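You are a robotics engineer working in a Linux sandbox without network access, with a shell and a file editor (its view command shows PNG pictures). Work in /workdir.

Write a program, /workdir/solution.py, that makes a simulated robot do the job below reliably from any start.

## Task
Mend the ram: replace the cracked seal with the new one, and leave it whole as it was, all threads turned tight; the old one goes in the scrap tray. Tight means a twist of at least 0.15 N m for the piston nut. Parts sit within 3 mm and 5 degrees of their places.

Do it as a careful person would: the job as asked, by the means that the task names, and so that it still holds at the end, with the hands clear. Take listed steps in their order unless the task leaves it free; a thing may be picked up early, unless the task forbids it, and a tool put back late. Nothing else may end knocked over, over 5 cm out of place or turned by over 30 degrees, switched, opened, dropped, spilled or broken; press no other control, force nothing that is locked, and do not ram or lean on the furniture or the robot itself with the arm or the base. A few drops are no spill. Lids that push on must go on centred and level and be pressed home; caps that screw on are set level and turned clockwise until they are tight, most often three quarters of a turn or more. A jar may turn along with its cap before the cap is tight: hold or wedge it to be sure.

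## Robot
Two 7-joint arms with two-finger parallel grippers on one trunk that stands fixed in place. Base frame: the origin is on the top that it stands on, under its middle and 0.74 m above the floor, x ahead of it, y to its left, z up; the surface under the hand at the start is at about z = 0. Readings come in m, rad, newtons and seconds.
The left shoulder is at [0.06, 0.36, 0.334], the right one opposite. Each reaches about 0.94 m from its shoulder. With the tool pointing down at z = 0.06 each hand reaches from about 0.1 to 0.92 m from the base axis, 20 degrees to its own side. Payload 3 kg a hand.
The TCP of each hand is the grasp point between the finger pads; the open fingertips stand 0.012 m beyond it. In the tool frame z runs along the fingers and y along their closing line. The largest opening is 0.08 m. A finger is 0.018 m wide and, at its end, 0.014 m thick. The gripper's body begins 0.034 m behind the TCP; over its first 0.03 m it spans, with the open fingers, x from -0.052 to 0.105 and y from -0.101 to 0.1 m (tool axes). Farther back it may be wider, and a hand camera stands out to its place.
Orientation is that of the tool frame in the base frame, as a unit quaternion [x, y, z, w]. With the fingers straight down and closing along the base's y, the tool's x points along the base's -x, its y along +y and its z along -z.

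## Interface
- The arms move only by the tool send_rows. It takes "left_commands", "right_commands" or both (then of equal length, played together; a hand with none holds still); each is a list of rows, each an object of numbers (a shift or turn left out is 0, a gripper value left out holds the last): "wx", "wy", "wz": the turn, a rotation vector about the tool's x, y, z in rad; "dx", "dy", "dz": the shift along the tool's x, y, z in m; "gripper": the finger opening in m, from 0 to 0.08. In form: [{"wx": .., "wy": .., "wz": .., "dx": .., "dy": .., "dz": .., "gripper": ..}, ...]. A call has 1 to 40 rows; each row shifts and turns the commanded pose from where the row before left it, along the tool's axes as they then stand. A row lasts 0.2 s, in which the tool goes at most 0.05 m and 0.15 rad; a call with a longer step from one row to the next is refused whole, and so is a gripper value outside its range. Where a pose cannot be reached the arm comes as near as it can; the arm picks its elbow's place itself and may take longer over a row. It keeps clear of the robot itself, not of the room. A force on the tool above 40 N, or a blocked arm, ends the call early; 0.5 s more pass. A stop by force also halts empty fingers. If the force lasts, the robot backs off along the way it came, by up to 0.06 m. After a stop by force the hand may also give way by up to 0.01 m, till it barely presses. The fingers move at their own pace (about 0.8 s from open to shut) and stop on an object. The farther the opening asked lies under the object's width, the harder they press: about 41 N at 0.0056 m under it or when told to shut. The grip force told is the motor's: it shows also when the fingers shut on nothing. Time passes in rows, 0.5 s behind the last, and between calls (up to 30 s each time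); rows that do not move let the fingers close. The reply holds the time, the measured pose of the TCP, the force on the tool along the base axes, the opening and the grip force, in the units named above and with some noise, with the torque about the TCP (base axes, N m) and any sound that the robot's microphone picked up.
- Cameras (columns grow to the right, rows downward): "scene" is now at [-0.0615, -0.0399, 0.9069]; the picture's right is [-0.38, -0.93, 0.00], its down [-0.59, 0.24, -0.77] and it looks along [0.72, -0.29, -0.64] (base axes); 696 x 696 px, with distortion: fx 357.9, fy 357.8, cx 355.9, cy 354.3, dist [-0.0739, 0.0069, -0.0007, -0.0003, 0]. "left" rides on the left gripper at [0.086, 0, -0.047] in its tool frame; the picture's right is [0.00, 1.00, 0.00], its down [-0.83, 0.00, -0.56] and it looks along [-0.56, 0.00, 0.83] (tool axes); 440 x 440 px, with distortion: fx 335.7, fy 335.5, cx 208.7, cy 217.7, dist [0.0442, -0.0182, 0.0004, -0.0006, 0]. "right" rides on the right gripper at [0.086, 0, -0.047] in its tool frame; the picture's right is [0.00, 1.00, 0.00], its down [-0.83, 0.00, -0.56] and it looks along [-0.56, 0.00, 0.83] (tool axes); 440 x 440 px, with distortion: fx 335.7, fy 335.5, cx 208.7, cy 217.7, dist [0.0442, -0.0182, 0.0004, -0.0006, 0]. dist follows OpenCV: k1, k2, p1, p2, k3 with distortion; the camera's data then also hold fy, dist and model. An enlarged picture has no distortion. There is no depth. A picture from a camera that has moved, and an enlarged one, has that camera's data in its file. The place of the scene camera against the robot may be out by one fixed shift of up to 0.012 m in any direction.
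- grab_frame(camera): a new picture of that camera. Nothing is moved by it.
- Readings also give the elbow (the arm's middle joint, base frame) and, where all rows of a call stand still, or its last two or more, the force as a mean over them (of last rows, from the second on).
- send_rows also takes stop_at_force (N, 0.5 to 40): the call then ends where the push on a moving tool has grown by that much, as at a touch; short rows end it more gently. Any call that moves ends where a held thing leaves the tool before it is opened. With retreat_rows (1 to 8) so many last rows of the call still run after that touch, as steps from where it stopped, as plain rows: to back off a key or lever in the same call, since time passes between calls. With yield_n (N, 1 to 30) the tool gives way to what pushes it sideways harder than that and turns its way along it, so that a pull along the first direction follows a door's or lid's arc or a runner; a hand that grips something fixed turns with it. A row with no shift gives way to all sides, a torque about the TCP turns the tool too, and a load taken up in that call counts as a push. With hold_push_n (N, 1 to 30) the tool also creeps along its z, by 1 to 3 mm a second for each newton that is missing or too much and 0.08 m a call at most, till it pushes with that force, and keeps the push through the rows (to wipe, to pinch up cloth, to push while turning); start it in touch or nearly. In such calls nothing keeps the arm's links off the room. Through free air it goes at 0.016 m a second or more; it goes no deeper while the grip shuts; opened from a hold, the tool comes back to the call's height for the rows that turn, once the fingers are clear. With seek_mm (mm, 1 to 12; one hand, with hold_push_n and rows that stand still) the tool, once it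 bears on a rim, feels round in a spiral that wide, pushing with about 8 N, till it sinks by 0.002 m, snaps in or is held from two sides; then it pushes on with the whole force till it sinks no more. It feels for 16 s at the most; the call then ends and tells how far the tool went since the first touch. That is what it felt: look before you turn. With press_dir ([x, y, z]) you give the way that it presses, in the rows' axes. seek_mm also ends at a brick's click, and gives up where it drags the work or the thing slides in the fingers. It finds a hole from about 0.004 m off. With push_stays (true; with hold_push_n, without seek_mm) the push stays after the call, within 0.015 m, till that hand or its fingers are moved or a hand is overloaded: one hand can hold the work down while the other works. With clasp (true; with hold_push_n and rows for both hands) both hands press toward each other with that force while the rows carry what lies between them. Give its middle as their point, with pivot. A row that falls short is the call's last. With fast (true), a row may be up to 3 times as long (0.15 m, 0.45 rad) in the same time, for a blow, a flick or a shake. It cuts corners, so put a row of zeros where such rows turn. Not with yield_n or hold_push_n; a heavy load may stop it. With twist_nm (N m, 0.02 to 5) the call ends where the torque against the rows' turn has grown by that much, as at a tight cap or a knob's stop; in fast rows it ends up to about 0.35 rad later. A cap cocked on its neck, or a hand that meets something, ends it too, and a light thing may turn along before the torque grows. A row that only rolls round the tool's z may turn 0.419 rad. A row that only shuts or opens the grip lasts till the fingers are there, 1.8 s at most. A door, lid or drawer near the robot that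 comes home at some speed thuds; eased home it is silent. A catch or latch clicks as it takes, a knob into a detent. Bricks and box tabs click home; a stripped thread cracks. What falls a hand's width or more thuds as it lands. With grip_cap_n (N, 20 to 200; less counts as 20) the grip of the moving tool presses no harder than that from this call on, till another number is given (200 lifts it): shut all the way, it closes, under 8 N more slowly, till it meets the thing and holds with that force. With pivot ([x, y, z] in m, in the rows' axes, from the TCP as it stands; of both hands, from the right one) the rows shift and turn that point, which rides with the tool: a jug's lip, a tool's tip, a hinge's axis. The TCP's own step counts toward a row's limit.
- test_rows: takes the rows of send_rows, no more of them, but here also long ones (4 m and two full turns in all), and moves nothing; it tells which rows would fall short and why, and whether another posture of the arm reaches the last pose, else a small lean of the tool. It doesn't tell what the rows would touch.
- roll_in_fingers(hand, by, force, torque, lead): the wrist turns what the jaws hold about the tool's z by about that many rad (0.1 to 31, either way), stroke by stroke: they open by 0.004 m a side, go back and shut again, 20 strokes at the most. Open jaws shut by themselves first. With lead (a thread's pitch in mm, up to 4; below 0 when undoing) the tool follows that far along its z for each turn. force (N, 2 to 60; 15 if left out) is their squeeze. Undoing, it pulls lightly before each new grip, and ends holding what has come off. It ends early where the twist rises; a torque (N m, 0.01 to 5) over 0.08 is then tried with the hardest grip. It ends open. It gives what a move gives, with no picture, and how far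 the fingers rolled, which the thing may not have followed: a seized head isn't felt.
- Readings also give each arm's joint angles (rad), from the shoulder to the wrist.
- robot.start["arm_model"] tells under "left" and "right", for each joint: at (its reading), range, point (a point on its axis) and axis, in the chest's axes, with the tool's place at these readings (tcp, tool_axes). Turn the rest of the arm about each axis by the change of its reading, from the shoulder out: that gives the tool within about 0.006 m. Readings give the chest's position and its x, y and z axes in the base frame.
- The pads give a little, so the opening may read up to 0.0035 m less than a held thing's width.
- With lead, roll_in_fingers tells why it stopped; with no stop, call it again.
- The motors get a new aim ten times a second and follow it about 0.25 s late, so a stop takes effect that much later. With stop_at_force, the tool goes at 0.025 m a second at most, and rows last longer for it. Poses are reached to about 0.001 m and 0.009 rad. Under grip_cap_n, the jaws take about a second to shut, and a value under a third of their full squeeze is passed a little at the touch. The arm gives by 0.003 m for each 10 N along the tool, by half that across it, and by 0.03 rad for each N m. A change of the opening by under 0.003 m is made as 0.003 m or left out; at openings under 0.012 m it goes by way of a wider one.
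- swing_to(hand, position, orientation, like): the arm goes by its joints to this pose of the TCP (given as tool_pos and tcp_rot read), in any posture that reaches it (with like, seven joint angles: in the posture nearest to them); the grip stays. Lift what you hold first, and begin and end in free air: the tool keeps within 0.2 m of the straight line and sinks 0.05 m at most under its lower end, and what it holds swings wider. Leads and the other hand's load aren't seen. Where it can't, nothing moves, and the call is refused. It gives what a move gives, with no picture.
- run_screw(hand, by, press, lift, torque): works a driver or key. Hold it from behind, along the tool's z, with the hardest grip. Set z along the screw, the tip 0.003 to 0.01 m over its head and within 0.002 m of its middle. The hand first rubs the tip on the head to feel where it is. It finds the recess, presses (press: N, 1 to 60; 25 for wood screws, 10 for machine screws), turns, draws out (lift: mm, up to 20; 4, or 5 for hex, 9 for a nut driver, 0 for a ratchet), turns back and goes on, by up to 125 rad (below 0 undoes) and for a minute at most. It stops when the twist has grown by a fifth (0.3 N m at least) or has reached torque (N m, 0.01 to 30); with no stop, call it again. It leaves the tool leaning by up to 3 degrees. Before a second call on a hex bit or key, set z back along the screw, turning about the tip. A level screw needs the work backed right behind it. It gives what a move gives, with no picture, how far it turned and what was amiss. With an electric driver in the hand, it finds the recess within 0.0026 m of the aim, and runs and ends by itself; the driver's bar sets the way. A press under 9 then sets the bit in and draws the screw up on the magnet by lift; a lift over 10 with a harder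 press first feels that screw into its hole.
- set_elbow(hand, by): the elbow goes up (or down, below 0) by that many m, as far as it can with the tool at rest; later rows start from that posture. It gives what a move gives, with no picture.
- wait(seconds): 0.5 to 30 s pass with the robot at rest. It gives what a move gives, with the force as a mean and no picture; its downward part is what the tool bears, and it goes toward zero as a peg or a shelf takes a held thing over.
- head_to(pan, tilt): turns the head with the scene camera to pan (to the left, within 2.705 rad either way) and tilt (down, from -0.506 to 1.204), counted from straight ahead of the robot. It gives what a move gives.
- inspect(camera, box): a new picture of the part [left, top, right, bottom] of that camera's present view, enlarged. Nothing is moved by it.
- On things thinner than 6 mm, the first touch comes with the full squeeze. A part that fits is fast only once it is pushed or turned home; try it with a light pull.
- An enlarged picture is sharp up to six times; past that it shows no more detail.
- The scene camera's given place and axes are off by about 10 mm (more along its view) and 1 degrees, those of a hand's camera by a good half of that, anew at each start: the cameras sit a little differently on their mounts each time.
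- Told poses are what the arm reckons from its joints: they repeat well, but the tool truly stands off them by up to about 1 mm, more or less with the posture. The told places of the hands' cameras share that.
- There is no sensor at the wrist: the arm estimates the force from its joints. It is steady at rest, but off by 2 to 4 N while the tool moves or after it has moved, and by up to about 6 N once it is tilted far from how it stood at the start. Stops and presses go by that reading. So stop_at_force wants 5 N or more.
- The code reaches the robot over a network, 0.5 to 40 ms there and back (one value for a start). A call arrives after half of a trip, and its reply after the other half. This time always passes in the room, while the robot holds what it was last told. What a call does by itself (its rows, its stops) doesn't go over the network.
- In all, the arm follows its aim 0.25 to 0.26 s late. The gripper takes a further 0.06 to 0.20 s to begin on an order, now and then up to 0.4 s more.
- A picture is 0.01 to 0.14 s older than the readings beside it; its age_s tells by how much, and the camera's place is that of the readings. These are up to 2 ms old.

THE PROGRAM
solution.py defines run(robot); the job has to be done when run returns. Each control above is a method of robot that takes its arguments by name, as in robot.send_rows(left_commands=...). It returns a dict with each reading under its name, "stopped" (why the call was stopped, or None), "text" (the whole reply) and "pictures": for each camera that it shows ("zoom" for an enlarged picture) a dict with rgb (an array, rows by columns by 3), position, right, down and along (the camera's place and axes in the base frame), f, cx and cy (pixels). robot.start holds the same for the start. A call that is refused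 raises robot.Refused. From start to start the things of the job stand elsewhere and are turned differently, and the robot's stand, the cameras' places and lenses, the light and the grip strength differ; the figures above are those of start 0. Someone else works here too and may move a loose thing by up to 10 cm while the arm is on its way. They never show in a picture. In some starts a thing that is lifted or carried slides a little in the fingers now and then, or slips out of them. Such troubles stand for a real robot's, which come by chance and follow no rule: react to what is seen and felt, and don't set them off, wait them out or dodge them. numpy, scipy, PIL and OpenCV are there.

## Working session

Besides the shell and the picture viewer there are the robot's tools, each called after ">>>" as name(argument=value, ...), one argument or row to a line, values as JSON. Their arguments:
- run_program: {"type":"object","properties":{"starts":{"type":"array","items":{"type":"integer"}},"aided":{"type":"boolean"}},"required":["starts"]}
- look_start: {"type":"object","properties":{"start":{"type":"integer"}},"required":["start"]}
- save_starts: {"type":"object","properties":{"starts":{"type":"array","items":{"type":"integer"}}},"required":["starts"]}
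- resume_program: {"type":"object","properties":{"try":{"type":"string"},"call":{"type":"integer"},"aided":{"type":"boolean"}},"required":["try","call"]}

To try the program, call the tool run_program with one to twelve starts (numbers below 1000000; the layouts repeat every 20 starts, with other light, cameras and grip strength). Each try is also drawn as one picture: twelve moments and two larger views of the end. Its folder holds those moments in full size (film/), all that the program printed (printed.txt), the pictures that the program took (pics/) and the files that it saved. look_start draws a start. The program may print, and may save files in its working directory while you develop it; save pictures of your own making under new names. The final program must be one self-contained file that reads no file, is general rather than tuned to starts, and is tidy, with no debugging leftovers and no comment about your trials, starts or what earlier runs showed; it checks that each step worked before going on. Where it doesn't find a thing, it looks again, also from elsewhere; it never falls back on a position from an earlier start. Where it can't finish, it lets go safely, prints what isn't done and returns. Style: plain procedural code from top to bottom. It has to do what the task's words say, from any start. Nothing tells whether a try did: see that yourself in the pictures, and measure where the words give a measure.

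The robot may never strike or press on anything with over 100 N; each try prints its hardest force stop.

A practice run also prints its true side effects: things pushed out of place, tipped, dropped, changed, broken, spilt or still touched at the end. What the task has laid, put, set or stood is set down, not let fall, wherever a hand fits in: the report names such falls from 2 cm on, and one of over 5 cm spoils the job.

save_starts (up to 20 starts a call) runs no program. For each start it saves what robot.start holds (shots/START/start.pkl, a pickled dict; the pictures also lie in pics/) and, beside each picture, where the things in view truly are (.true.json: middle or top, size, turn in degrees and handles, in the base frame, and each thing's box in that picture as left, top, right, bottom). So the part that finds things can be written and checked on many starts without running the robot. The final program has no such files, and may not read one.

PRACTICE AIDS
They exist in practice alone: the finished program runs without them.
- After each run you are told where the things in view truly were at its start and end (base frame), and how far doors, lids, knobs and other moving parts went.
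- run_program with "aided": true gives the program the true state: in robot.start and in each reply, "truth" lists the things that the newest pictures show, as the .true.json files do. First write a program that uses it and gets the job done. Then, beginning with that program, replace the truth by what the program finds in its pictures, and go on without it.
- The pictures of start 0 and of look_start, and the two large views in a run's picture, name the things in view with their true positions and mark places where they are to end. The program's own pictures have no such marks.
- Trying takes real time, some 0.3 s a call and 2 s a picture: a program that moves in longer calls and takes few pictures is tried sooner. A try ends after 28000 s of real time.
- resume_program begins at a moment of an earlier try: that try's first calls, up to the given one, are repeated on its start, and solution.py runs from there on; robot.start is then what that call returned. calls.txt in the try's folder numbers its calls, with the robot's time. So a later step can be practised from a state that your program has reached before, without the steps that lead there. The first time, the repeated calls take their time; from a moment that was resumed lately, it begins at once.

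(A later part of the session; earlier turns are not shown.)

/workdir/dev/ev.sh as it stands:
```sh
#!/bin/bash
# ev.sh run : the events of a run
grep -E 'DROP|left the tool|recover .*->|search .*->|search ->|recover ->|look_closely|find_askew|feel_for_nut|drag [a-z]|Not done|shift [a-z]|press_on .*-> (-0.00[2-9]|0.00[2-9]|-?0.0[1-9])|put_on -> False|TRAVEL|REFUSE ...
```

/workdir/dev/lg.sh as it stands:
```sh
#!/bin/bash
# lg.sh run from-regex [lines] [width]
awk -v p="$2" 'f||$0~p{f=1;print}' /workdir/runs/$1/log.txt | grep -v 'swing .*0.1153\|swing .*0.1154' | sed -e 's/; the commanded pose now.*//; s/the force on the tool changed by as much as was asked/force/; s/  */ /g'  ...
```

```bash
cd /workdir && for s in 8 9 11 17; do echo "=== $s"; dev/ev.sh 027_start$s | tail -22; done
```

```text
=== 8
[1476.4] look_closely piston nut [0.441 -0.169 0.007 ] -> (0.930 ([0.45 -0.168 0.011] tilt103)) TRUE [0.449, -0.169, 0.011] y122.0 t103
[1476.4] recover -> None TRUE [0.449, -0.169, 0.011] y122.0 t103
[1476.4] shift piston nut (left 0.000) @948
[1539.1] look_closely piston nut [0.416 -0.147 0.007 ] -> (0.819 ([0.422 -0.146 0.011] tilt103)) TRUE [0.421, -0.147, 0.011] y122.0 t103
[1539.1] recover -> None TRUE [0.421, -0.147, 0.011] y122.0 t103
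[1539.1] shift piston nut (left 0.000) @985
[1594.7] look_closely piston nut [0.396 -0.355 0.007 ] -> (0.909 ([0.399 -0.358 0.011] tilt103)) TRUE [0.399, -0.358, 0.011] y-114.0 t103
[1594.7] recover -> None TRUE [0.399, -0.358, 0.011] y-114.0 t103
[1594.7] shift piston nut (left 0.000) @1022
[1650.5] look_closely piston nut [0.417 -0.324 0.007 ] -> (0.890 ([0.423 -0.328 0.011 ] tilt103)) TRUE [0.423, -0.328, 0.011] y-123.0 t103
[1650.5] recover -> None TRUE [0.423, -0.328, 0.011] y-123.0 t103
[1650.5] shift piston nut (left 0.000) @1063
[1680.0] look_closely piston nut [0.418 -0.324 0.007 ] -> (0.881 ([0.423 -0.328 0.010] tilt103)) TRUE [0.423, -0.328, 0.011] y-123.0 t103
[1680.0] recover -> None TRUE [0.423, -0.328, 0.011] y-123.0 t103
[1680.0] pick -> None TRUE [0.423, -0.328, 0.011] y-123.0 t103
[1680.0] shift piston nut (left 0.000) @1085
[1733.0] look_closely piston nut [0.443 -0.302 0.007 ] -> (0.904 ([0.45 -0.302 0.010] tilt103)) TRUE [0.449, -0.302, 0.011] y-122.0 t103
[1733.0] recover -> None TRUE [0.449, -0.302, 0.011] y-122.0 t103
[1733.0] shift piston nut (left 0.000) @1121
[1795.0] look_closely piston nut [0.343 -0.375 0.007 ] -> (0.836 ([0.348 -0.376 0.010] tilt103)) TRUE [0.348, -0.377, 0.011] y-152.0 t103
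[1795.0] recover -> None TRUE [0.348, -0.377, 0.011] y-152.0 t103
[1795.0] Not done: the piston nut could not be picked up. Not on the rod: piston nut. The cracked seal is in the scrap tray.
=== 9
[1684.9] REFUSED swing_to it found no way there; nothing moved
[1690.4] REFUSED swing_to it found no way there; nothing moved
[1692.1] REFUSED swing_to it found no way there; nothing moved
[1692.1] REFUSED swing_to it found no way there; nothing moved
[1712.3] pick -> None TRUE [0.182, -0.307, 0.005] y-118.0 t0
[1712.3] shift piston plate (left 0.837) @1031
[1721.2] REFUSED swing_to it found no way there; nothing moved
[1721.2] REFUSED swing_to it found no way there; nothing moved
[1742.3] REFUSED swing_to it found no way there; nothing moved
[1742.3] REFUSED swing_to it found no way there; nothing moved
[1742.3] REFUSED swing_to it found no way there; nothing moved
[1742.3] REFUSED swing_to it found no way there; nothing moved
[1762.1] pick -> None TRUE [0.182, -0.307, 0.005] y-118.0 t0
[1762.1] shift piston plate (left 0.837) @1060
[1771.5] REFUSED swing_to it found no way there; nothing moved
[1771.5] REFUSED swing_to it found no way there; nothing moved
[1791.2] REFUSED swing_to it found no way there; nothing moved
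[1791.2] REFUSED swing_to it found no way there; nothing moved
[1791.2] REFUSED swing_to it found no way there; nothing moved
[1791.2] REFUSED swing_to it found no way there; nothing moved
[1811.5] pick -> None TRUE [0.182, -0.307, 0.005] y-118.0 t0
[1811.5] Not done: the piston plate could not be picked up. Not on the rod: thick washer, cushion sleeve, buffer ring, piston plate, piston nut. The c
=== 11
[1990.6] pick -> None TRUE [0.452, -0.222, 0.011] y80.0 t103
[1990.6] shift piston nut (left 0.000) @1265
[2026.5] look_closely piston nut [0.448 -0.225 0.007 ] -> (0.854 ([0.452 -0.221 0.010] tilt103)) TRUE [0.452, -0.222, 0.011] y80.0 t103
[2026.5] recover -> None TRUE [0.452, -0.222, 0.011] y80.0 t103
[2026.5] pick -> None TRUE [0.452, -0.222, 0.011] y80.0 t103
[2026.5] shift piston nut (left 0.000) @1288
[2084.0] look_closely piston nut [0.490 -0.227 0.007 ] -> (0.890 ([0.497 -0.224 0.011 ] tilt103)) TRUE [0.496, -0.225, 0.011] y-158.0 t103
[2084.0] recover -> None TRUE [0.496, -0.225, 0.011] y-158.0 t103
[2084.0] shift piston nut (left 0.000) @1326
[2137.0] look_closely piston nut [0.513 -0.250 0.007 ] -> (0.859 ([0.521 -0.247 0.010] tilt103)) TRUE [0.52, -0.247, 0.011] y-94.0 t103
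[2137.0] recover -> None TRUE [0.52, -0.247, 0.011] y-94.0 t103
[2137.0] shift piston nut (left 0.000) @1363
[2171.3] look_closely piston nut [0.511 -0.250 0.007 ] -> (0.886 ([0.521 -0.248 0.011] tilt103)) TRUE [0.52, -0.247, 0.011] y-94.0 t103
[2171.3] recover -> None TRUE [0.52, -0.247, 0.011] y-94.0 t103
[2171.3] pick -> None TRUE [0.52, -0.247, 0.011] y-94.0 t103
[2171.3] shift piston nut (left 0.000) @1387
[2219.3] look_closely piston nut [0.540 -0.224 0.007 ] -> (0.868 ([0.545 -0.222 0.010] tilt103)) TRUE [0.545, -0.222, 0.011] y-129.0 t103
[2219.3] recover -> None TRUE [0.545, -0.222, 0.011] y-129.0 t103
[2219.3] shift piston nut (left 0.000) @1423
[2270.9] look_closely piston nut [0.446 -0.143 0.007 ] -> (0.941 ([0.452 -0.142 0.011 ] tilt103)) TRUE [0.451, -0.142, 0.011] y-170.0 t103
[2270.9] recover -> None TRUE [0.451, -0.142, 0.011] y-170.0 t103
[2270.9] Not done: the piston nut could not be picked up. Not on the rod: piston nut. The cracked seal is in the scrap tray.
=== 17
[1033.6] press_on left new seal 30 -> -0.010 TRUE [0.407, -0.316, 0.005] y-65.0 t0
[1053.5] look_closely new seal [0.42 -0.316 0.007 ] -> (0.935 ([0.405 -0.316 0.005 ] tilt0)) TRUE [0.407, -0.316, 0.005] y-65.0 t0
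[1053.5] recover -> None TRUE [0.407, -0.316, 0.005] y-65.0 t0
[1132.9] DROP over rod backing ring [0.003 0.005 0. ] TRUE [0.276, -0.217, 0.103] y-179.0 t20
[1135.1] put_on -> False TRUE [0.276, -0.217, 0.103] y-179.0 t20
[1147.9] find_askew backing ring -> ([0.275 -0.218 0.104] tilt21) TRUE [0.276, -0.217, 0.103] y-179.0 t20
[1147.9] recover -> None TRUE [0.276, -0.217, 0.103] y-179.0 t20
[1147.9] shift backing ring (left 0.837) @642
[1288.4] DROP over rod guide ring [-0.006 -0.005 0. ] TRUE [0.268, -0.225, 0.107] y-78.0 t21
[1290.7] put_on -> False TRUE [0.268, -0.225, 0.107] y-78.0 t21
[1304.3] find_askew guide ring -> ([0.268 -0.225 0.107] tilt21) TRUE [0.268, -0.225, 0.107] y-78.0 t21
[1304.3] recover -> None TRUE [0.268, -0.225, 0.107] y-78.0 t21
[1304.3] shift guide ring (left 0.837) @744
[1391.1] shift piston plate (left 0.837) @801
[1635.6] DROP over rod piston nut [0.001 0.003 0. ] TRUE [0.336, -0.097, 0.011] y13.0 t103
[1637.6] put_on -> False TRUE [0.336, -0.097, 0.011] y13.0 t103
[1655.6] feel_for_nut <left c0.2 az45 l0 [0.275 -0.220 0.165]> ([0.275 -0.220 0. ] tilt0) -> False
[1679.8] look_closely piston nut [0.331 -0.097 0.007 ] -> (0.930 ([0.335 -0.097 0.011] tilt103)) TRUE [0.336, -0.097, 0.011] y13.0 t103
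[1679.8] recover -> None TRUE [0.336, -0.097, 0.011] y13.0 t103
[1679.8] shift piston nut (left 0.000) @1017
[1679.8] drag piston nut @1017
[1679.8] Not done: the piston nut lies where no hand gets at it. Not on the rod: piston nut. The cracked seal is in the scrap tray.
```

```bash
cd /workdir && dev/lg.sh 027_start8 '1476.4.*shift' 70 230
```

```text
[1476.4] shift -> None TRUE [0.449, -0.169, 0.011] y122.0 t103 75s
[1476.4] shift piston nut (left 0.0000) @948
[1476.4] pick piston nut (<left c9.1 az-59 l9 [ 0.452 -0.1743 0.023 ]> <left c9.4 az124 l30 [ 0.4544 -0.1772 0.0181]> ..79) @948
[1490.1] first_reached (<left c9.1 az-59 l9 [ 0.452 -0.1743 0.023 ]> <left c9.4 az124 l30 [ 0.4544 -0.1772 0.0181]> ..79) -> <left c9.1 az-59 l9 [ 0.452 -0.1743 0.023 ]> 12s
[1497.6] close_on left piston nut ([ 0.4501 -0.1674 0.0118] tilt103) -> True TRUE [0.45, -0.168, 0.011] y114.0 t102 p[ 0.4517 -0.173 0.0229] op0.0229 F[2.7, -2.9, 0.9] 6s
[1499.1] pick -> left TRUE [0.45, -0.168, 0.061] y115.0 t102 23s
[1499.1] park left (left 0.0000) @961
[1502.3] first_reached (<left c2.2 az-60 l25 [ 0.4295 -0.1579 0.0219]> <left c2.4 az30 l25 [ 0.3579 -0.3705 0.0219]> ..116) -> <left c2.2 az-60 l25 [ 0.4295 -0.1579 0.0219]> 6s
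[1507.7] bear_down left 0.0144 5 -> 0.0007 TRUE [0.425, -0.15, 0.013] y-10.0 t82 p[ 0.4296 -0.1571 0.0228] op0.0229 F[2.5, -2.9, 1.3] 8s
[1509.8] set_down <left c2.2 az-60 l25 [ 0.4295 -0.1579 0.0219]> 0.0000 -> False 14s
[1509.8] park -> False p[ 0.4291 -0.1579 0.0724] op0.0329 F[0.6, -2.9, -0.3] 21s
[1509.8] recover piston nut [ 0.4291 -0.1579 0.0724] @969
[1511.8] search piston nut [ 0.4291 -0.1579 0.0724] @971
[1539.1] find_flat (#113 #114) piston nut [ 0.4222 -0.1471 0.007 ] -> (0.4460 ([ 0.4232 -0.1454 0.007 ] tilt0)) TRUE [0.421, -0.147, 0.011] y122.0 t103 
[1539.1] find_flat (#113 #114) piston nut [ 0.4222 -0.1471 0.007 ] -> (0.4726 ([ 0.421 -0.1468 0.007 ] tilt180)) TRUE [0.421, -0.147, 0.011] y122.0 t103 
[1539.1] find_lying (#113 #114) piston nut [ 0.4166 -0.1474 0.007 ] -> (0.8191 ([ 0.4225 -0.1466 0.0115] tilt103)) TRUE [0.421, -0.147, 0.011] y122.0 t103 4s
[1539.1] look_closely piston nut [ 0.4166 -0.1474 0.007 ] -> (0.8191 ([ 0.4225 -0.1466 0.0115] tilt103)) TRUE [0.421, -0.147, 0.011] y122.0 t103 26s
[1539.1] search -> None TRUE [0.421, -0.147, 0.011] y122.0 t103 37s
[1539.1] recover -> None TRUE [0.421, -0.147, 0.011] y122.0 t103 39s
[1539.1] shift -> None TRUE [0.421, -0.147, 0.011] y122.0 t103 86s
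[1539.1] shift piston nut (left 0.0000) @985
[1539.1] pick piston nut (<left c9.4 az121 l29 [ 0.4276 -0.155 0.0177]> <right c9.5 az121 l29 [ 0.4276 -0.155 0.0177]> ..76) @985
[1551.0] first_reached (<left c9.4 az121 l29 [ 0.4276 -0.155 0.0177]> <right c9.5 az121 l29 [ 0.4276 -0.155 0.0177]> ..76) -> <left c9.4 az121 l29 [ 0.4276 -0.155 0.0177]> 13s
[1558.7] close_on left piston nut ([ 0.4223 -0.1468 0.0116] tilt103) -> True TRUE [0.422, -0.146, 0.011] y121.0 t102 p[ 0.4274 -0.1547 0.0178] op0.0232 F[0.4, -2.1, 0.8] 9s
[1560.2] pick -> left TRUE [0.422, -0.147, 0.062] y119.0 t102 27s
[1560.2] park left (left 0.0000) @998
[1566.2] first_reached (<left c3.5 az-120 l50 [ 0.4055 -0.3405 0.0158]> <left c3.6 az120 l50 [ 0.4055 -0.1345 0.0158]> ..37) -> <left c3.5 az-120 l50 [ 0.4055 -0.3405 0.0158]> 12s
[1571.5] bear_down left 0.0138 5 -> 0.0000 TRUE [0.401, -0.351, 0.013] y63.0 t81 p[ 0.4061 -0.3406 0.0158] op0.0232 F[-1.2, 2.3, 0.8] 4s
[1573.9] set_down <left c3.5 az-120 l50 [ 0.4055 -0.3405 0.0158]> 0.0000 -> False 12s
[1573.9] park -> False p[ 0.4057 -0.3404 0.0659] op0.0335 F[0.0, 2.4, -2.2] 25s
[1573.9] recover piston nut [ 0.4057 -0.3404 0.0659] @1006
[1575.7] search piston nut [ 0.4057 -0.3404 0.0659] @1008
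[1594.7] find_flat (#117 #118) piston nut [ 0.3985 -0.3584 0.007 ] -> (0.3565 ([ 0.4006 -0.3613 0.007 ] tilt0)) TRUE [0.399, -0.358, 0.011] y-114.0 t103 
[1594.7] find_flat (#117 #118) piston nut [ 0.3985 -0.3584 0.007 ] -> (0.4252 ([ 0.3981 -0.3601 0.007 ] tilt180)) TRUE [0.399, -0.358, 0.011] y-114.0 t103 
[1594.7] find_lying (#117 #118) piston nut [ 0.3969 -0.3554 0.007 ] -> (0.9096 ([ 0.3993 -0.3583 0.0113] tilt103)) TRUE [0.399, -0.358, 0.011] y-114.0 t103 
[1594.7] look_closely piston nut [ 0.3969 -0.3554 0.007 ] -> (0.9096 ([ 0.3993 -0.3583 0.0113] tilt103)) TRUE [0.399, -0.358, 0.011] y-114.0 t103 13s
[1594.7] search -> None TRUE [0.399, -0.358, 0.011] y-114.0 t103 22s
[1594.7] recover -> None TRUE [0.399, -0.358, 0.011] y-114.0 t103 23s
[1594.7] shift -> None TRUE [0.399, -0.358, 0.011] y-114.0 t103 79s
[1594.7] shift piston nut (left 0.0000) @1022
[1594.7] pick piston nut (<left c9.0 az68 l5 [ 0.4016 -0.3526 0.0225]> <right c9.3 az-106 l30 [ 0.4033 -0.3493 0.0174]> ..73) @1022
[1611.4] swing left ([ 0.4016 -0.3526 0.0725] tilt175) -> True p[ 0.4016 -0.3523 0.0728] op0.0387 F[2.5, -0.3, 1.8] 9s
[1611.4] first_reached (<left c9.0 az68 l5 [ 0.4016 -0.3526 0.0225]> <right c9.3 az-106 l30 [ 0.4033 -0.3493 0.0174]> ..73) -> <left c9.0 az68 l5 [ 0.4016 -0.3526 0.0225]> 18s
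[1618.8] close_on left piston nut ([ 0.3992 -0.3591 0.0113] tilt103) -> True TRUE [0.399, -0.358, 0.011] y-114.0 t103 p[ 0.4013 -0.353 0.0222] op0.0232 F[-0.5, -0.3, 2.4] 8s
[1620.3] pick -> left TRUE [0.399, -0.359, 0.061] y-114.0 t104 31s
[1620.3] park left (left 0.0000) @1039
[1623.6] first_reached (<left c2.2 az60 l25 [ 0.4299 -0.3166 0.0214]> <left c2.3 az30 l25 [ 0.3584 -0.3701 0.0214]> ..105) -> <left c2.2 az60 l25 [ 0.4299 -0.3166 0.0214]> 5s
[1628.9] bear_down left 0.0144 5 -> 0.0004 TRUE [0.425, -0.325, 0.013] y66.0 t84 p[ 0.4291 -0.3172 0.0218] op0.0232 F[-0.4, 2.2, 0.1] 5s
[1631.1] set_down <left c2.2 az60 l25 [ 0.4299 -0.3166 0.0214]> 0.0000 -> False 11s
[1631.1] park -> False p[ 0.4304 -0.3164 0.0713] op0.0335 F[0.6, 1.0, 0.3] 17s
[1631.1] recover piston nut [ 0.4304 -0.3164 0.0713] @1047
[1633.1] search piston nut [ 0.4304 -0.3164 0.0713] @1049
[1650.5] find_flat (#121 #122) piston nut [ 0.4227 -0.3288 0.007 ] -> (0.3931 ([ 0.4242 -0.3297 0.007 ] tilt0)) TRUE [0.423, -0.328, 0.011] y-123.0 t103 
[1650.5] find_flat (#121 #122) piston nut [ 0.4227 -0.3288 0.007 ] -> (0.3858 ([ 0.4208 -0.3288 0.007 ] tilt180)) TRUE [0.423, -0.328, 0.011] y-123.0 t103 
[1650.5] find_lying (#121 #122) piston nut [ 0.4173 -0.3249 0.007 ] -> (0.8909 ([ 0.4235 -0.3285 0.011 ] tilt103)) TRUE [0.423, -0.328, 0.011] y-123.0 t103 
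[1650.5] look_closely piston nut [ 0.4173 -0.3249 0.007 ] -> (0.8909 ([ 0.4235 -0.3285 0.011 ] tilt103)) TRUE [0.423, -0.328, 0.011] y-123.0 t103 13s
[1650.5] search -> None TRUE [0.423, -0.328, 0.011] y-123.0 t103 22s
[1650.5] recover -> None TRUE [0.423, -0.328, 0.011] y-123.0 t103 24s
[1650.5] shift -> None TRUE [0.423, -0.328, 0.011] y-123.0 t103 75s
[1650.5] shift piston nut (left 0.0000) @1063
[1650.5] pick piston nut (<right c8.8 az-117 l30 [ 0.429 -0.3204 0.0172]> <left c9.0 az-117 l30 [ 0.429 -0.3204 0.0172]> ..76) @1063
[1658.6] first_reached (<right c8.8 az-117 l30 [ 0.429 -0.3204 0.0172]> <left c9.0 az-117 l30 [ 0.429 -0.3204 0.0172]> ..76) -> <right c8.8 az-117 l30 [ 0.429 -0.3204 0.0172]> 8s
[1661.6] #1070 send_rows: stopped in row 4 (right hand): force
[1661.6] close_on right piston nut ([ 0.4233 -0.3288 0.0111] tilt103) -> False TRUE [0.423, -0.328, 0.011] y-123.0 t103 p[ 0.4295 -0.3201 0.0192] op0.0391 F[0.6, -1.0, 2.6] 
[1663.1] recover piston nut [ 0.4233 -0.3288 0.0111] @1071
[1665.7] search piston nut [ 0.4233 -0.3288 0.0111] @1073
[1680.0] find_flat (#125 #126) piston nut [ 0.4228 -0.3288 0.007 ] -> (0.3933 ([ 0.4265 -0.3289 0.007 ] tilt0)) TRUE [0.423, -0.328, 0.011] y-123.0 t103 
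[1680.0] find_flat (#125 #126) piston nut [ 0.4228 -0.3288 0.007 ] -> (0.3988 ([ 0.4249 -0.3302 0.007 ] tilt180)) TRUE [0.423, -0.328, 0.011] y-123.0 t103 
[1680.0] find_lying (#125 #126) piston nut [ 0.4189 -0.3245 0.007 ] -> (0.8818 ([ 0.4236 -0.3285 0.0109] tilt103)) TRUE [0.423, -0.328, 0.011] y-123.0 t103 
[1680.0] look_closely piston nut [ 0.4189 -0.3245 0.007 ] -> (0.8818 ([ 0.4236 -0.3285 0.0109] tilt103)) TRUE [0.423, -0.328, 0.011] y-123.0 t103 13s
```

```bash
cd /workdir && cat dev/t33.py; diff dev/src_025/60_handle.py dev/src/60_handle.py | head -150
```

```text
exec(open('/workdir/dev/off.py').read())
import re
def views(run,ns): return [shot(glob.glob(f'runs/{run}/s{n:03d}*.pkl')[0],True) for n in ns]
run,name='023_start12',NUT
ims=[]
for l in open(f'runs/{run}/log.txt'):
    m=re.search(r'find_lying \(#(\d+)(?: #(\d+))?\) '+name+r' \[(.*?)\].*TRUE (\[.*?\]) y(\S+) t(\d+)',l)
    if not m or not m[2] or int(m[1])<69 or int(m[1])>110: continue
    V=views(run,[int(x) for x in m.groups()[:2] if x]); c=np.array(m[3].split(),float); T=np.array(eval(m[4]))
    q,p=find_lying(V,name,c,0.05)
    print(m[1],'near' if np.linalg.norm((c-T)[:2])<0.05 else 'far ',round(q,2),p and (p[0],round(np.degrees(tilt_of(p[1])))))
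    if q>0.6:
        for v in V: ims.append(draw(v,[placed(outline_in(v,part_looks(name,lie_of(p[1]))[0],p),p)],4,(p[0],0.03)))
sheet(ims[:8],4,330)
31,34c31,34
< def tipping(axis):
<     """For a part's axis in tool axes: how far it stays tipped when the hand leans all it can on the bench."""
<     lean = np.arctan2(axis[..., 0], -axis[..., 2])
<     return np.clip(lean, -0.43, LEAN + 0.04) - lean
---
> def righting(axis):
>     """For a part's axis in tool axes: the lean of the hand on the bench that rights it best, and how far it stays tipped."""
>     lean = np.clip(np.arctan2(axis[..., 0], np.abs(axis[..., 1]) - axis[..., 2]), -0.43, LEAN + 0.04)
>     return lean, np.arccos(np.clip(axis[..., 0] * np.sin(lean) - axis[..., 2] * np.cos(lean), -1, 1))
98,103c98,103
< def laying(hand, floors, turns):
<     """Tool poses that lay the held part on each of some places in each of some turns about the vertical:
<     level, or tipped so far that the hand stays off the bench."""
<     name, (_, axes) = ARMS[hand]['holds']
<     tip = turned(tipping(axes[:, 2]) * axes[1])
<     return carrying(hand, np.repeat(floors, len(turns), 0) + UP * depth_of(name, tip), np.tile(turns @ tip, (len(floors), 1, 1)))
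---
> def laying(hand, floors, azimuths):
>     """Tool poses that lay the held part, as level as can be, on each of some places from each of some sides."""
>     name, (offset, turn) = ARMS[hand]['holds']
>     axes = pointing(azimuths, righting(turn[:, 2])[0])
>     places = floors[:, None] + UP * depth_of(name, axes[0] @ turn) - axes @ offset
>     return places.reshape(-1, 3), np.tile(axes, (len(floors), 1, 1))
106,107c106,107
< def close_on(hand, name, pose, grip, anyhow=False):
<     """Goes in to a grip and shuts the fingers; tells whether they have the part, squarely or anyhow."""
---
> def close_on(hand, name, pose, grip, about=None):
>     """Goes in to a grip and shuts the fingers; tells whether they have the part: squarely, or anyhow at about a given width."""
112c112,113
<         if 0.003 < opening_of(hand) < gape - 0.006 if anyhow else -0.004 < opening_of(hand) - width_of(name) < 0.0015:
---
>         low, high = (about - 0.0075, about + 0.005) if about else (width_of(name) - 0.004, width_of(name) + 0.0015)
>         if max(low, 0.003) < opening_of(hand) < high:
170,178c171,189
<     """Ways to take a part however it lies, across its rim or by its wall; those that can right it come first."""
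<     (place, turn), outer, bore = LYING[name], PARTS[name]['outer'], PARTS[name]['bore']
<     faces = [grips(name, (place + UP * 0.001, face), np.radians(np.arange(-24, 73, 12)), 48) for face in (turn, turn @ FLIP)]
<     places, axes = map(np.concatenate, zip(*faces))
<     axis = turn[:, 2] @ axes
<     extra = 6 * np.abs(tipping(axis if name == NUT else -axis * np.sign(axis[:, 2:]))) + 8 * np.abs(axes[:, 2, 1]) * hangs_on_hub(name)
<     kinds = [(0.0, 2 * outer + 0.014, 0.0)] + [(side * (outer + bore) / 2, 0.021, 1.0) for side in (1, -1) if goes_on_hub(name)]
<     return easiest_first(way for hand in OTHER for aside, gape, doubt in kinds for way in approaches(
<         hand, places + aside * axes[:, :, 1], axes, way_out(name), gape, bench_solids((name,)), extra + doubt))
---
>     """Ways to take a part however it lies: across its rim, by its wall or by its faces. Those that can right it come first."""
>     (place, turn), outer, bore, hangs = LYING[name], PARTS[name]['outer'], PARTS[name]['bore'], hangs_on_hub(name)
>     leans = np.radians(np.arange(-48, 73, 12))
>     places, axes = map(np.concatenate, zip(*[grips(name, (place + UP * 0.001, face), leans, 48) for face in (turn, turn @ FLIP)]))
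>     shallow = places + np.repeat([turn[:, 2], -turn[:, 2]], len(places) // 2, 0) * 0.35 * PARTS[name]['height']
>     kinds = [(places, axes, 2 * outer, 0.014, 0.0), (shallow, axes, 2 * outer, 0.008, 4.0)]
>     if goes_on_hub(name):
>         kinds += [(places + side * (outer + bore) / 2 * axes[:, :, 1], axes, outer - bore, 0.014, 1.0 + 4 * hangs) for side in (1, -1)]
>     if abs(turn[2, 2]) < 0.4:
>         sides = bearing(turn[:, 2]) + np.array([-0.5, 0.5]) * np.pi
>         kinds.append((place + np.concatenate([fingertips(pointing(sides, lean), lean, -0.003) for lean in leans]),
>                       np.concatenate([pointing(sides, lean) for lean in leans]), PARTS[name]['height'], 0.014, 1.0))
>     ways, whim = [], heading(STATE['random'].uniform(0, 2 * np.pi, 1))[0]  # so that a second try comes from another side
>     for hand, (places, axes, width, play, doubt) in itertools.product(OTHER, kinds):
>         axis = turn[:, 2] @ axes
>         tipped = righting(axis if name == NUT else axis * np.copysign(1, -axis[:, 2:]))[1]
>         extra = doubt + 6 * tipped + 8 * np.abs(axes[:, 2, 1]) * hangs + 0.4 * axes[:, :, 1] @ whim
>         ways += [dict(way, about=width) for way in approaches(hand, places, axes, way_out(name), width + play, bench_solids((name,)), extra)]
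>     return easiest_first(ways)
184c195
<     spots = STATE['bare'][room_for(STATE['bare'][:, None] + UP * 0.01, 0.025, solids + STATE['kept free']) > 0.025]
---
>     spots = STATE['bare'][room_for(STATE['bare'][:, None] + UP * 0.01, PARTS[name]['outer'], solids + STATE['kept free']) > 0.015]
187,189c198,200
<     for first in range(0, min(len(spots), 480), 40):
<         batch, turns = spots[first:first + 40], turned(UP * circle_of(12)[:, None])
<         extra = 8 * np.linalg.norm(batch - ram, axis=1)
---
>     for first in range(0, min(len(spots), 720), 40):
>         batch, sides = spots[first:first + 40], circle_of(12)
>         extra = 8 * np.linalg.norm(batch - ram, axis=1) + 3 * ~in_sight(ram + UP * 0.2, batch + UP * 0.1, solids)
192c203,205
<             cost = postures(then[0], (batch[:, None] + places).reshape(-1, 3), np.tile(axes, (len(batch), 1, 1)), gape_for(name), solids)[1]
---
>             places, axes = (batch[:, None] + places).reshape(-1, 3), np.tile(axes, (len(batch), 1, 1))
>             joints, cost = postures(then[0], places, axes, gape_for(name), solids)
>             cost = np.maximum(cost, postures(then[0], places + UP * 0.05, axes, gape_for(name), solids, joints)[1])
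194c207
<         ways = easiest_first(ways + approaches(hand, *laying(hand, batch, turns), UP * 0.05, gape_for(name), solids, np.repeat(extra, len(turns))))
---
>         ways = easiest_first(ways + approaches(hand, *laying(hand, batch, sides), UP * 0.05, gape_for(name), solids, np.repeat(extra, len(sides))))
209c222,228
< def pick(name, ways, anyhow=False):
---
> def put_down(hand, name, then=None):
>     """Parks a part that the hand should be holding; finds it again where it has got away."""
>     if not (still_holds(hand) and park(hand, then)):
>         recover(name, pose_of(hand)[0])
> 
> 
> def pick(name, ways):
224c243
<     spin = wrapped(bearing(pose[1][:, 0]) - bearing(known[1][:, 0]), np.pi / 3) * (name == NUT and not anyhow)
---
>     spin = wrapped(bearing(pose[1][:, 0]) - bearing(known[1][:, 0]), np.pi / 3) * (name == NUT and 'about' not in way)
230c249
<     if close_on(hand, name, (pose[0], twist @ known[1]), grip, anyhow):
---
>     if close_on(hand, name, (pose[0], twist @ known[1]), grip, way.get('about')):
244c263
<     height, leans = place[2] + depth_of(name, turn) * (not goes_on_hub(name)), (0.0, LEAN / 2, LEAN)
---
>     height, leans = place[2] + depth_of(name, turn) * (not goes_on_hub(name)), np.radians((-40, 0, 24, 48, 62))
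247c266
<     extra = tightness(hand_room(places + pull, axes, 0.0, solids)) + np.repeat(leans, 24)
---
>     extra = tightness(hand_room(places + pull, axes, 0.0, solids)) + np.repeat(np.abs(leans), 24)
260a280
>     STATE['kept free'].append(round_solid((LYING[name][0], LEVEL), -0.01, 0.01, 0.0, 0.0))
265,267c285,287
<         hand = pick(name, ways, anyhow=True) if ways else drag(name)
<     if hand and not (still_holds(hand) and park(hand, then)):
<         recover(name, pose_of(hand)[0])
---
>         hand = pick(name, ways) if ways else drag(name)
>     if hand:
>         put_down(hand, name, then)
```

```bash
cd /workdir && for r in runs/02[3-7]_start*; do n=$(grep -c 'look_closely piston nut.*-> (0.[6-9].*t103' $r/log.txt); [ $n -gt 0 ] && echo $r $n $(grep -c 'Not done' $r/log.txt); done; cat dev/t23.py
```

```text
runs/025_start5 1 1
runs/026_start0 1 0
runs/026_start11 10 1
runs/026_start18 3 0
runs/026_start6 7 1
runs/027_start11 11 1
runs/027_start12 1 0
runs/027_start13 5 0
runs/027_start17 1 1
runs/027_start19 6 0
runs/027_start8 11 1
runs/027_start9 1 1
exec(open('/workdir/dev/off.py').read())
import re
def views(run,ns): return [shot(glob.glob(f'runs/{run}/s{n:03d}*.pkl')[0],True) for n in ns]
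for run,name in (('023_start11','cushion sleeve'),('023_start12',NUT)):
    for l in open(f'runs/{run}/log.txt'):
        m=re.search(r'find_lying \(#(\d+)(?: #(\d+))?\) '+name+r' \[(.*?)\].*TRUE (\[.*?\]) y(\S+) t(\d+)',l)
        if not m or (name==NUT and int(m[1])<69) or int(m[1])>(60 if name!=NUT else 92): continue
        V=views(run,[int(x) for x in m.groups()[:2] if x]); c=np.array(m[3].split(),float); T=np.array(eval(m[4])); t0=time.time()
        q,p=find_lying(V,name,c,0.05 if len(V)==2 else 0.2)
        print(m[1],len(V),'near' if np.linalg.norm((c-T)[:2])<(0.05 if len(V)==2 else 0.2) else 'far ',round(q,2),p and (np.round((p[0]-T)*1000),round(np.degrees(tilt_of(p[1]))),round(np.degrees(bearing(p[1][:,2])))),round(time.time()-t0))
```

```bash
cd /workdir && for r in 026_start0 026_start18 027_start12 027_start13 027_start19; do echo "== $r"; awk '/look_closely piston nut.*t103/{f=1} f' runs/$r/log.txt | grep -E 'first_reached|close_on|bear_down|set_down|look_closely' | sed -e 's/  */ /g; s/(<.*) -> </-> </; s/ p\[[^]]*\]//' | head -24 | cut -c1-170; done
```

```text
== 026_start0
[ 352.8] look_closely piston nut [ 0.7285 -0.153 0.007 ] -> (0.8500 ([ 0.7288 -0.1561 0.0114] tilt103)) TRUE [0.73, -0.157, 0.011] y-170.0 t103 15s
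[ 374.7] first_reached -> <left c0.2 az45 l48 [ 0.5469 -0.0623 0.161 ]> 16s
[ 380.0] close_on left thick washer ([ 0.5492 -0.0601 0.148 ] tilt0) -> True TRUE [0.55, -0.06, 0.148] y-1.0 t0 op0.0298 F[1.2, -1.6, 1.1] 7s
[ 386.7] first_reached -> <left c1.5 az60 l48 [ 0.3887 -0.0923 0.0159]> 4s
[ 392.2] bear_down left 0.0139 5 -> -0.0003 TRUE [0.39, -0.089, 0.003] y14.0 t0 op0.0298 F[0.0, -0.4, 1.7] 4s
[ 394.5] set_down <left c1.5 az60 l48 [ 0.3887 -0.0923 0.0159]> -> True 9s
[ 397.6] first_reached -> <left c0.1 az60 l48 [ 0.5475 -0.0627 0.1442]> 
[ 405.7] close_on left cushion sleeve ([ 0.5491 -0.0602 0.1355] tilt0) -> True TRUE [0.55, -0.06, 0.136] y0.0 t0 op0.0253 F[2.0, -2.5, 0.8] 5s
[ 412.9] first_reached (<left c1.9 az30 l48 [ 0.4175 -0.0014 0.019 ]> <left c2.1 az30 l48 [ 0.3275 -0.1514 0.019 ]> ..86) -> None 3s
[ 419.1] first_reached -> <left c0.0 az30 l48 [ 0.5465 -0.0617 0.1442]> 
[ 427.5] bear_down left 0.0389 15 -> 0.0002 op0.02 F[0.4, -0.6, 1.5] 18s
[ 431.6] first_reached -> <left c0.0 az30 l48 [ 0.5465 -0.0617 0.1442]> 
[ 437.7] close_on left cushion sleeve ([ 0.549 -0.06 0.1355] tilt0) -> True TRUE [0.55, -0.06, 0.136] y1.0 t0 op0.0253 F[-0.1, -0.3, 0.4] 8s
[ 445.1] first_reached -> <left c1.8 az30 l48 [ 0.4174 -0.0015 0.0188]> 4s
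[ 450.6] bear_down left 0.0138 5 -> -0.0001 TRUE [0.42, 0.001, 0.01] y1.0 t0 op0.0253 F[-0.5, -0.2, 2.5] 3s
[ 452.9] set_down <left c1.8 az30 l48 [ 0.4174 -0.0015 0.0188]> -> True 8s
[ 457.0] first_reached -> <left c0.1 az30 l48 [ 0.5465 -0.0617 0.1332]> 
[ 465.4] close_on left buffer ring ([ 0.5491 -0.0601 0.121 ] tilt0) -> True TRUE [0.55, -0.06, 0.121] y-1.0 t0 op0.0366 F[1.8, -2.8, 0.3] 5s
[ 478.4] first_reached -> <left c0.0 az30 l48 [ 0.5465 -0.0617 0.1332]> 
[ 489.5] bear_down left 0.0578 15 -> 0.0004 op0.028 F[0.9, -0.9, 1.3] 15s
[ 493.9] first_reached -> <left c0.0 az30 l48 [ 0.5465 -0.0617 0.1332]> 
[ 503.4] close_on left buffer ring ([ 0.5489 -0.0601 0.121 ] tilt0) -> True TRUE [0.55, -0.06, 0.121] y8.0 t0 op0.0363 F[0.4, -0.9, 1.9] 8s
[ 511.5] first_reached -> <left c2.1 az30 l48 [ 0.3273 -0.1516 0.0165]> 4s
[ 517.0] bear_down left 0.0139 5 -> 0.0002 TRUE [0.331, -0.149, 0.005] y8.0 t0 op0.0363 F[0.4, -0.4, 2.6] 3s
== 026_start18
[1895.1] look_closely piston nut [0.2966 0.165 0.007 ] -> (0.8145 ([0.2953 0.166 0.0222] tilt103)) TRUE [0.24, 0.244, 0.007] y-62.0 t0 25s
[1914.4] first_reached -> <right c13.4 az-114 l48 [0.2965 0.1687 0.0339]> 13s
[1922.2] close_on right piston nut ([0.2957 0.1663 0.0223] tilt103) -> True TRUE [0.24, 0.244, 0.007] y-62.0 t0 op0.0138 F[-3.0, 2.3, -1.2] 6s
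[1929.3] first_reached -> <right c2.9 az-120 l11 [0.3262 0.3534 0.0196]> 14s
[1934.8] bear_down right 0.0135 5 -> 0.0004 TRUE [0.24, 0.244, 0.007] y-62.0 t0 op0.0138 F[-1.8, 1.7, -1.8] 6s
[1937.0] set_down <right c2.9 az-120 l11 [0.3262 0.3534 0.0196]> -> False 13s
[1960.0] look_closely piston nut [0.3265 0.3507 0.007 ] -> (0.9309 ([0.3309 0.3564 0.0112] tilt103)) TRUE [0.24, 0.244, 0.007] y-62.0 t0 12s
[1972.6] first_reached -> <right c11.0 az153 l9 [0.326 0.3604 0.0224]> 8s
[1978.4] close_on right piston nut ([0.3311 0.3557 0.0112] tilt103) -> True TRUE [0.24, 0.244, 0.007] y-62.0 t0 op0.0234 F[-1.5, 1.8, -0.8] 3s
[1984.3] first_reached -> <right c3.1 az-150 l25 [0.3816 0.3552 0.0217]> 4s
[1989.7] bear_down right 0.0142 5 -> 0.0001 TRUE [0.24, 0.244, 0.007] y-62.0 t0 op0.0232 F[-1.4, 3.0, 2.2] 3s
[1992.1] set_down <right c3.1 az-150 l25 [0.3816 0.3552 0.0217]> -> False 8s
[2013.0] look_closely piston nut [0.387 0.365 0.007] -> (0.8909 ([0.3924 0.3649 0.0111] tilt103)) TRUE [0.24, 0.244, 0.007] y-62.0 t0 12s
[2024.4] first_reached -> <left c2.9 az27 l31 [0.4013 0.3694 0.0187]> 10s
[2032.0] close_on left piston nut ([0.3921 0.3649 0.0112] tilt103) -> True TRUE [0.24, 0.244, 0.007] y-62.0 t0 op0.0208 F[0.7, 1.5, 0.3] 5s
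[2038.8] first_reached -> <left c3.9 az30 l50 [ 0.4449 -0.153 0.0226]> 6s
[2044.2] bear_down left 0.0135 5 -> -0.0002 TRUE [0.24, 0.244, 0.007] y-62.0 t0 op0.0208 F[-2.1, 0.6, 3.8] 4s
[2046.4] set_down <left c3.9 az30 l50 [ 0.4449 -0.153 0.0226]> -> True 9s
[2050.7] first_reached -> <left c0.0 az30 l48 [ 0.4464 -0.1512 0.0187]> 3s
[2056.5] close_on left piston nut ([ 0.4492 -0.1497 0.007 ] tilt0) -> True TRUE [0.24, 0.244, 0.007] y-62.0 t0 op0.0212 F[-1.5, -0.2, 3.9] 4s
[2060.8] first_reached -> <left c3.2 az30 l48 [ 0.3874 -0.1815 0.0191]> 3s
[2066.1] bear_down left 0.0131 5 -> 0.0000 TRUE [0.24, 0.244, 0.007] y-62.0 t0 op0.0212 F[-2.3, -0.3, 3.5] 4s
[2068.3] set_down <left c3.2 az30 l48 [ 0.3874 -0.1815 0.0191]> -> True 9s
[2082.8] first_reached -> <right c1.3 az119 l0 [ 0.3889 -0.1789 0.015 ]> 11s
== 027_start12
[1399.6] look_closely piston nut [ 0.5613 -0.2007 0.007 ] -> (0.0000 None) TRUE [0.326, -0.116, 0.011] y-137.0 t103 20s
[1420.0] look_closely piston nut [ 0.3581 -0.0314 0.007 ] -> (0.5986 ([ 0.3128 -0.0527 0.022 ] tilt103)) TRUE [0.326, -0.116, 0.011] y-137.0 t103 32s
[1431.7] look_closely piston nut [ 0.3244 -0.1155 0.007 ] -> (0.8214 ([ 0.3263 -0.1167 0.0114] tilt103)) TRUE [0.326, -0.116, 0.011] y-137.0 t103 18s
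[1444.3] first_reached -> <left c3.0 az-39 l31 [ 0.3341 -0.123 0.019 ]> 11s
[1449.3] close_on left piston nut ([ 0.3271 -0.1171 0.0116] tilt103) -> True TRUE [0.326, -0.116, 0.011] y-137.0 t103 op0.0208 F[-1.3, -0.1, -0.8] 5s
[1456.6] first_reached -> <left c2.2 az0 l50 [ 0.4191 -0.125 0.0222]> 9s
[1462.0] bear_down left 0.0141 5 -> 0.0008 TRUE [0.425, -0.125, 0.011] y-62.0 t21 op0.0208 F[1.5, 0.6, 0.2] 6s
[1464.3] set_down <left c2.2 az0 l50 [ 0.4191 -0.125 0.0222]> 0.0000 -> True 12s
[1474.5] first_reached -> <left c0.4 az-151 l0 [ 0.4244 -0.1264 0.015 ]> 10s
[1482.4] close_on left piston nut ([ 0.4252 -0.1257 0.007 ] tilt0) -> True TRUE [0.424, -0.125, 0.007] y-61.0 t0 op0.0184 F[-0.4, -0.6, 0.5] 7s
[1487.0] first_reached -> <left c0.2 az-150 l0 [ 0.5503 -0.0609 0.1762]> 7s
[1500.5] bear_down left 0.0161 5 -> 0.0007 TRUE [0.55, -0.06, 0.168] y-61.0 t0 op0.0184 F[0.5, -0.1, 3.3] 6s
[1655.1] first_reached -> <left c0.3 az90 l0 [ 0.5503 -0.0609 0.1655]> 4s
[1660.4] close_on left piston nut ([ 0.5505 -0.0608 0.1575] tilt0) -> True TRUE [0.55, -0.06, 0.157] y-74.0 t0 op0.0184 F[-3.7, 1.2, 1.4] 7s
[1687.2] look_closely cracked seal [ 0.8576 -0.1391 0.009 ] -> (0.9381 ([ 0.8577 -0.1392 0.0097] tilt1)) TRUE [0.858, -0.139, 0.009] y126.0 t0 20s
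== 027_start13
[ 421.3] look_closely piston nut [0.6829 0.0859 0.007 ] -> (0.8670 ([0.6862 0.0888 0.0112] tilt103)) TRUE [0.687, 0.09, 0.011] y112.0 t103 14s
[ 440.2] first_reached -> <right c0.2 az-75 l48 [ 0.5489 -0.0578 0.161 ]> 12s
[ 444.6] close_on right thick washer ([ 0.55 -0.0606 0.148 ] tilt0) -> True TRUE [0.55, -0.06, 0.148] y0.0 t0 op0.0296 F[-0.9, 1.7, -1.5] 7s
[ 457.4] first_reached -> <right c0.0 az-75 l48 [ 0.5489 -0.0578 0.161 ]> 
[ 464.8] bear_down right 0.0308 15 -> -0.0000 op0.0216 F[0.1, 1.5, -0.6] 21s
[ 468.9] first_reached -> <right c0.0 az-75 l48 [ 0.5489 -0.0578 0.161 ]> 
[ 477.2] close_on right thick washer ([ 0.5499 -0.0607 0.148 ] tilt0) -> True TRUE [0.55, -0.061, 0.148] y2.0 t0 op0.0296 F[-0.5, 2.2, -1.6] 6s
[ 483.9] first_reached -> <right c1.6 az-60 l48 [ 0.3985 -0.0723 0.0158]> 4s
[ 489.3] bear_down right 0.0138 5 -> -0.0002 TRUE [0.4, -0.075, 0.003] y16.0 t0 op0.0296 F[0.0, 1.4, -0.5] 3s
[ 491.6] set_down <right c1.6 az-60 l48 [ 0.3985 -0.0723 0.0158]> 0.0000 -> True 8s
[ 494.9] first_reached -> <right c0.1 az-60 l48 [ 0.5482 -0.0581 0.1442]> 
[ 503.7] close_on right cushion sleeve ([ 0.5498 -0.0608 0.1355] tilt0) -> True TRUE [0.55, -0.06, 0.136] y0.0 t0 op0.0252 F[-0.7, 1.4, -1.2] 10s
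[ 513.1] first_reached -> <right c2.0 az180 l48 [ 0.6286 -0.225 0.0193]> 6s
[ 518.6] bear_down right 0.0135 5 -> -0.0000 TRUE [0.626, -0.225, 0.011] y-120.0 t0 op0.0252 F[2.1, 1.0, -1.6] 3s
[ 520.8] set_down <right c2.0 az180 l48 [ 0.6286 -0.225 0.0193]> 0.0000 -> True 8s
[ 525.3] first_reached -> <right c0.1 az-180 l48 [ 0.5525 -0.0606 0.1332]> 3s
[ 535.0] close_on right buffer ring ([ 0.5503 -0.0612 0.121 ] tilt0) -> True TRUE [0.55, -0.06, 0.121] y0.0 t0 op0.0368 F[1.3, 0.7, -1.8] 12s
[ 542.7] first_reached (<right c2.2 az120 l48 [ 0.4263 -0.1523 0.017 ]> <right c2.2 az120 l48 [ 0.7013 -0.1773 0.017 ]> ..144) -> None 3s
[ 548.1] first_reached -> <right c0.1 az135 l48 [ 0.5517 -0.0627 0.1332]> 
[ 558.0] bear_down right 0.0573 15 -> -0.0000 op0.0283 F[2.4, -3.4, -0.7] 19s
[ 562.4] first_reached -> <right c0.1 az135 l48 [ 0.5517 -0.0627 0.1332]> 
[ 571.6] close_on right buffer ring ([ 0.5495 -0.0611 0.121 ] tilt0) -> True TRUE [0.55, -0.06, 0.121] y-8.0 t0 op0.0365 F[4.5, 0.9, -2.7] 6s
[ 579.4] first_reached -> <right c1.9 az120 l48 [ 0.4264 -0.1525 0.017 ]> 4s
[ 584.8] bear_down right 0.0142 5 -> -0.0003 TRUE [0.425, -0.149, 0.005] y-23.0 t0 op0.0365 F[2.3, -1.3, -1.7] 3s
== 027_start19
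[1373.4] look_closely piston nut [ 0.5273 -0.2004 0.007 ] -> (0.0000 None) TRUE [0.699, 0.073, 0.011] y-51.0 t103 13s
[1392.3] look_closely piston nut [0.6929 0.0703 0.007 ] -> (0.8182 ([0.6992 0.0721 0.0114] tilt103)) TRUE [0.699, 0.073, 0.011] y-51.0 t103 32s
[1407.7] first_reached -> <left c8.9 az-153 l30 [0.7073 0.0777 0.0176]> 15s
[1416.5] close_on left piston nut ([0.6992 0.0722 0.0115] tilt103) -> False TRUE [0.697, 0.074, 0.011] y-43.0 t103 op0.0393 F[0.6, 0.2, 1.0] 8s
[1443.9] look_closely piston nut [0.6881 0.0727 0.007 ] -> (0.7857 ([0.6969 0.0735 0.0119] tilt103)) TRUE [0.697, 0.074, 0.011] y-43.0 t103 24s
[1455.5] first_reached -> <left c8.7 az50 l22 [0.7037 0.0755 0.0225]> 9s
[1463.3] close_on left piston nut ([0.6958 0.0728 0.0118] tilt103) -> True TRUE [0.697, 0.073, 0.011] y-42.0 t103 op0.0232 F[7.2, -1.5, 21.0] 7s
[1468.7] first_reached -> <left c1.8 az60 l25 [0.7296 0.008 0.0227]> 6s
[1474.1] bear_down left 0.0129 5 -> 0.0007 TRUE [0.725, 0.002, 0.013] y-33.0 t85 op0.0232 F[1.5, 1.1, 0.7] 7s
[1476.4] set_down <left c1.8 az60 l25 [0.7296 0.008 0.0227]> 0.0000 -> False 14s
[1499.1] look_closely piston nut [ 0.7217 -0.0029 0.007 ] -> (0.9574 ([ 0.7265 -0.0027 0.0112] tilt103)) TRUE [0.727, -0.002, 0.011] y-29.0 t103 21s
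[1521.8] first_reached -> <left c8.6 az-132 l30 [0.732 0.0054 0.0173]> 24s
[1529.4] close_on left piston nut ([ 0.7274 -0.003 0.0112] tilt103) -> True TRUE [0.724, -0.001, 0.011] y-21.0 t102 op0.023 F[1.6, 2.5, 5.3] 7s
[1553.9] look_closely piston nut [ 0.718 -0.0007 0.007 ] -> (0.9628 ([ 0.7231 -0.0023 0.0113] tilt103)) TRUE [0.724, -0.002, 0.011] y-20.0 t103 18s
[1576.4] first_reached -> <left c8.6 az-124 l30 [0.7274 0.0065 0.0175]> 19s
[1584.7] close_on left piston nut ([ 0.724 -0.0027 0.0114] tilt103) -> False TRUE [0.723, -0.001, 0.011] y-10.0 t103 op0.0392 F[-0.6, 3.0, 5.0] 9s
[1612.0] look_closely piston nut [0.7174 0.0006 0.007 ] -> (0.8091 ([ 0.7227 -0.0019 0.012 ] tilt103)) TRUE [0.723, -0.001, 0.011] y-10.0 t103 23s
[1621.9] first_reached -> <left c8.9 az67 l9 [0.7239 0.0042 0.0232]> 9s
[1629.7] close_on left piston nut ([ 0.722 -0.0035 0.012 ] tilt103) -> True TRUE [0.723, -0.001, 0.011] y-11.0 t103 op0.0232 F[1.9, 1.2, 0.1] 6s
[1634.9] first_reached -> <left c1.9 az90 l25 [0.7 0.0343 0.0218]> 5s
[1640.3] bear_down left 0.0139 5 -> 0.0015 TRUE [0.7, 0.027, 0.013] y-3.0 t83 op0.0232 F[0.2, 1.4, 1.5] 5s
[1642.6] set_down <left c1.9 az90 l25 [0.7 0.0343 0.0218]> 0.0000 -> False 11s
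[1666.6] look_closely piston nut [0.6943 0.0185 0.007 ] -> (0.8214 ([0.6985 0.022 0.0119] tilt103)) TRUE [0.699, 0.023, 0.011] y13.0 t103 20s
[1689.0] first_reached -> <right c3.9 az-84 l31 [0.6996 0.0121 0.0195]> 18s
```

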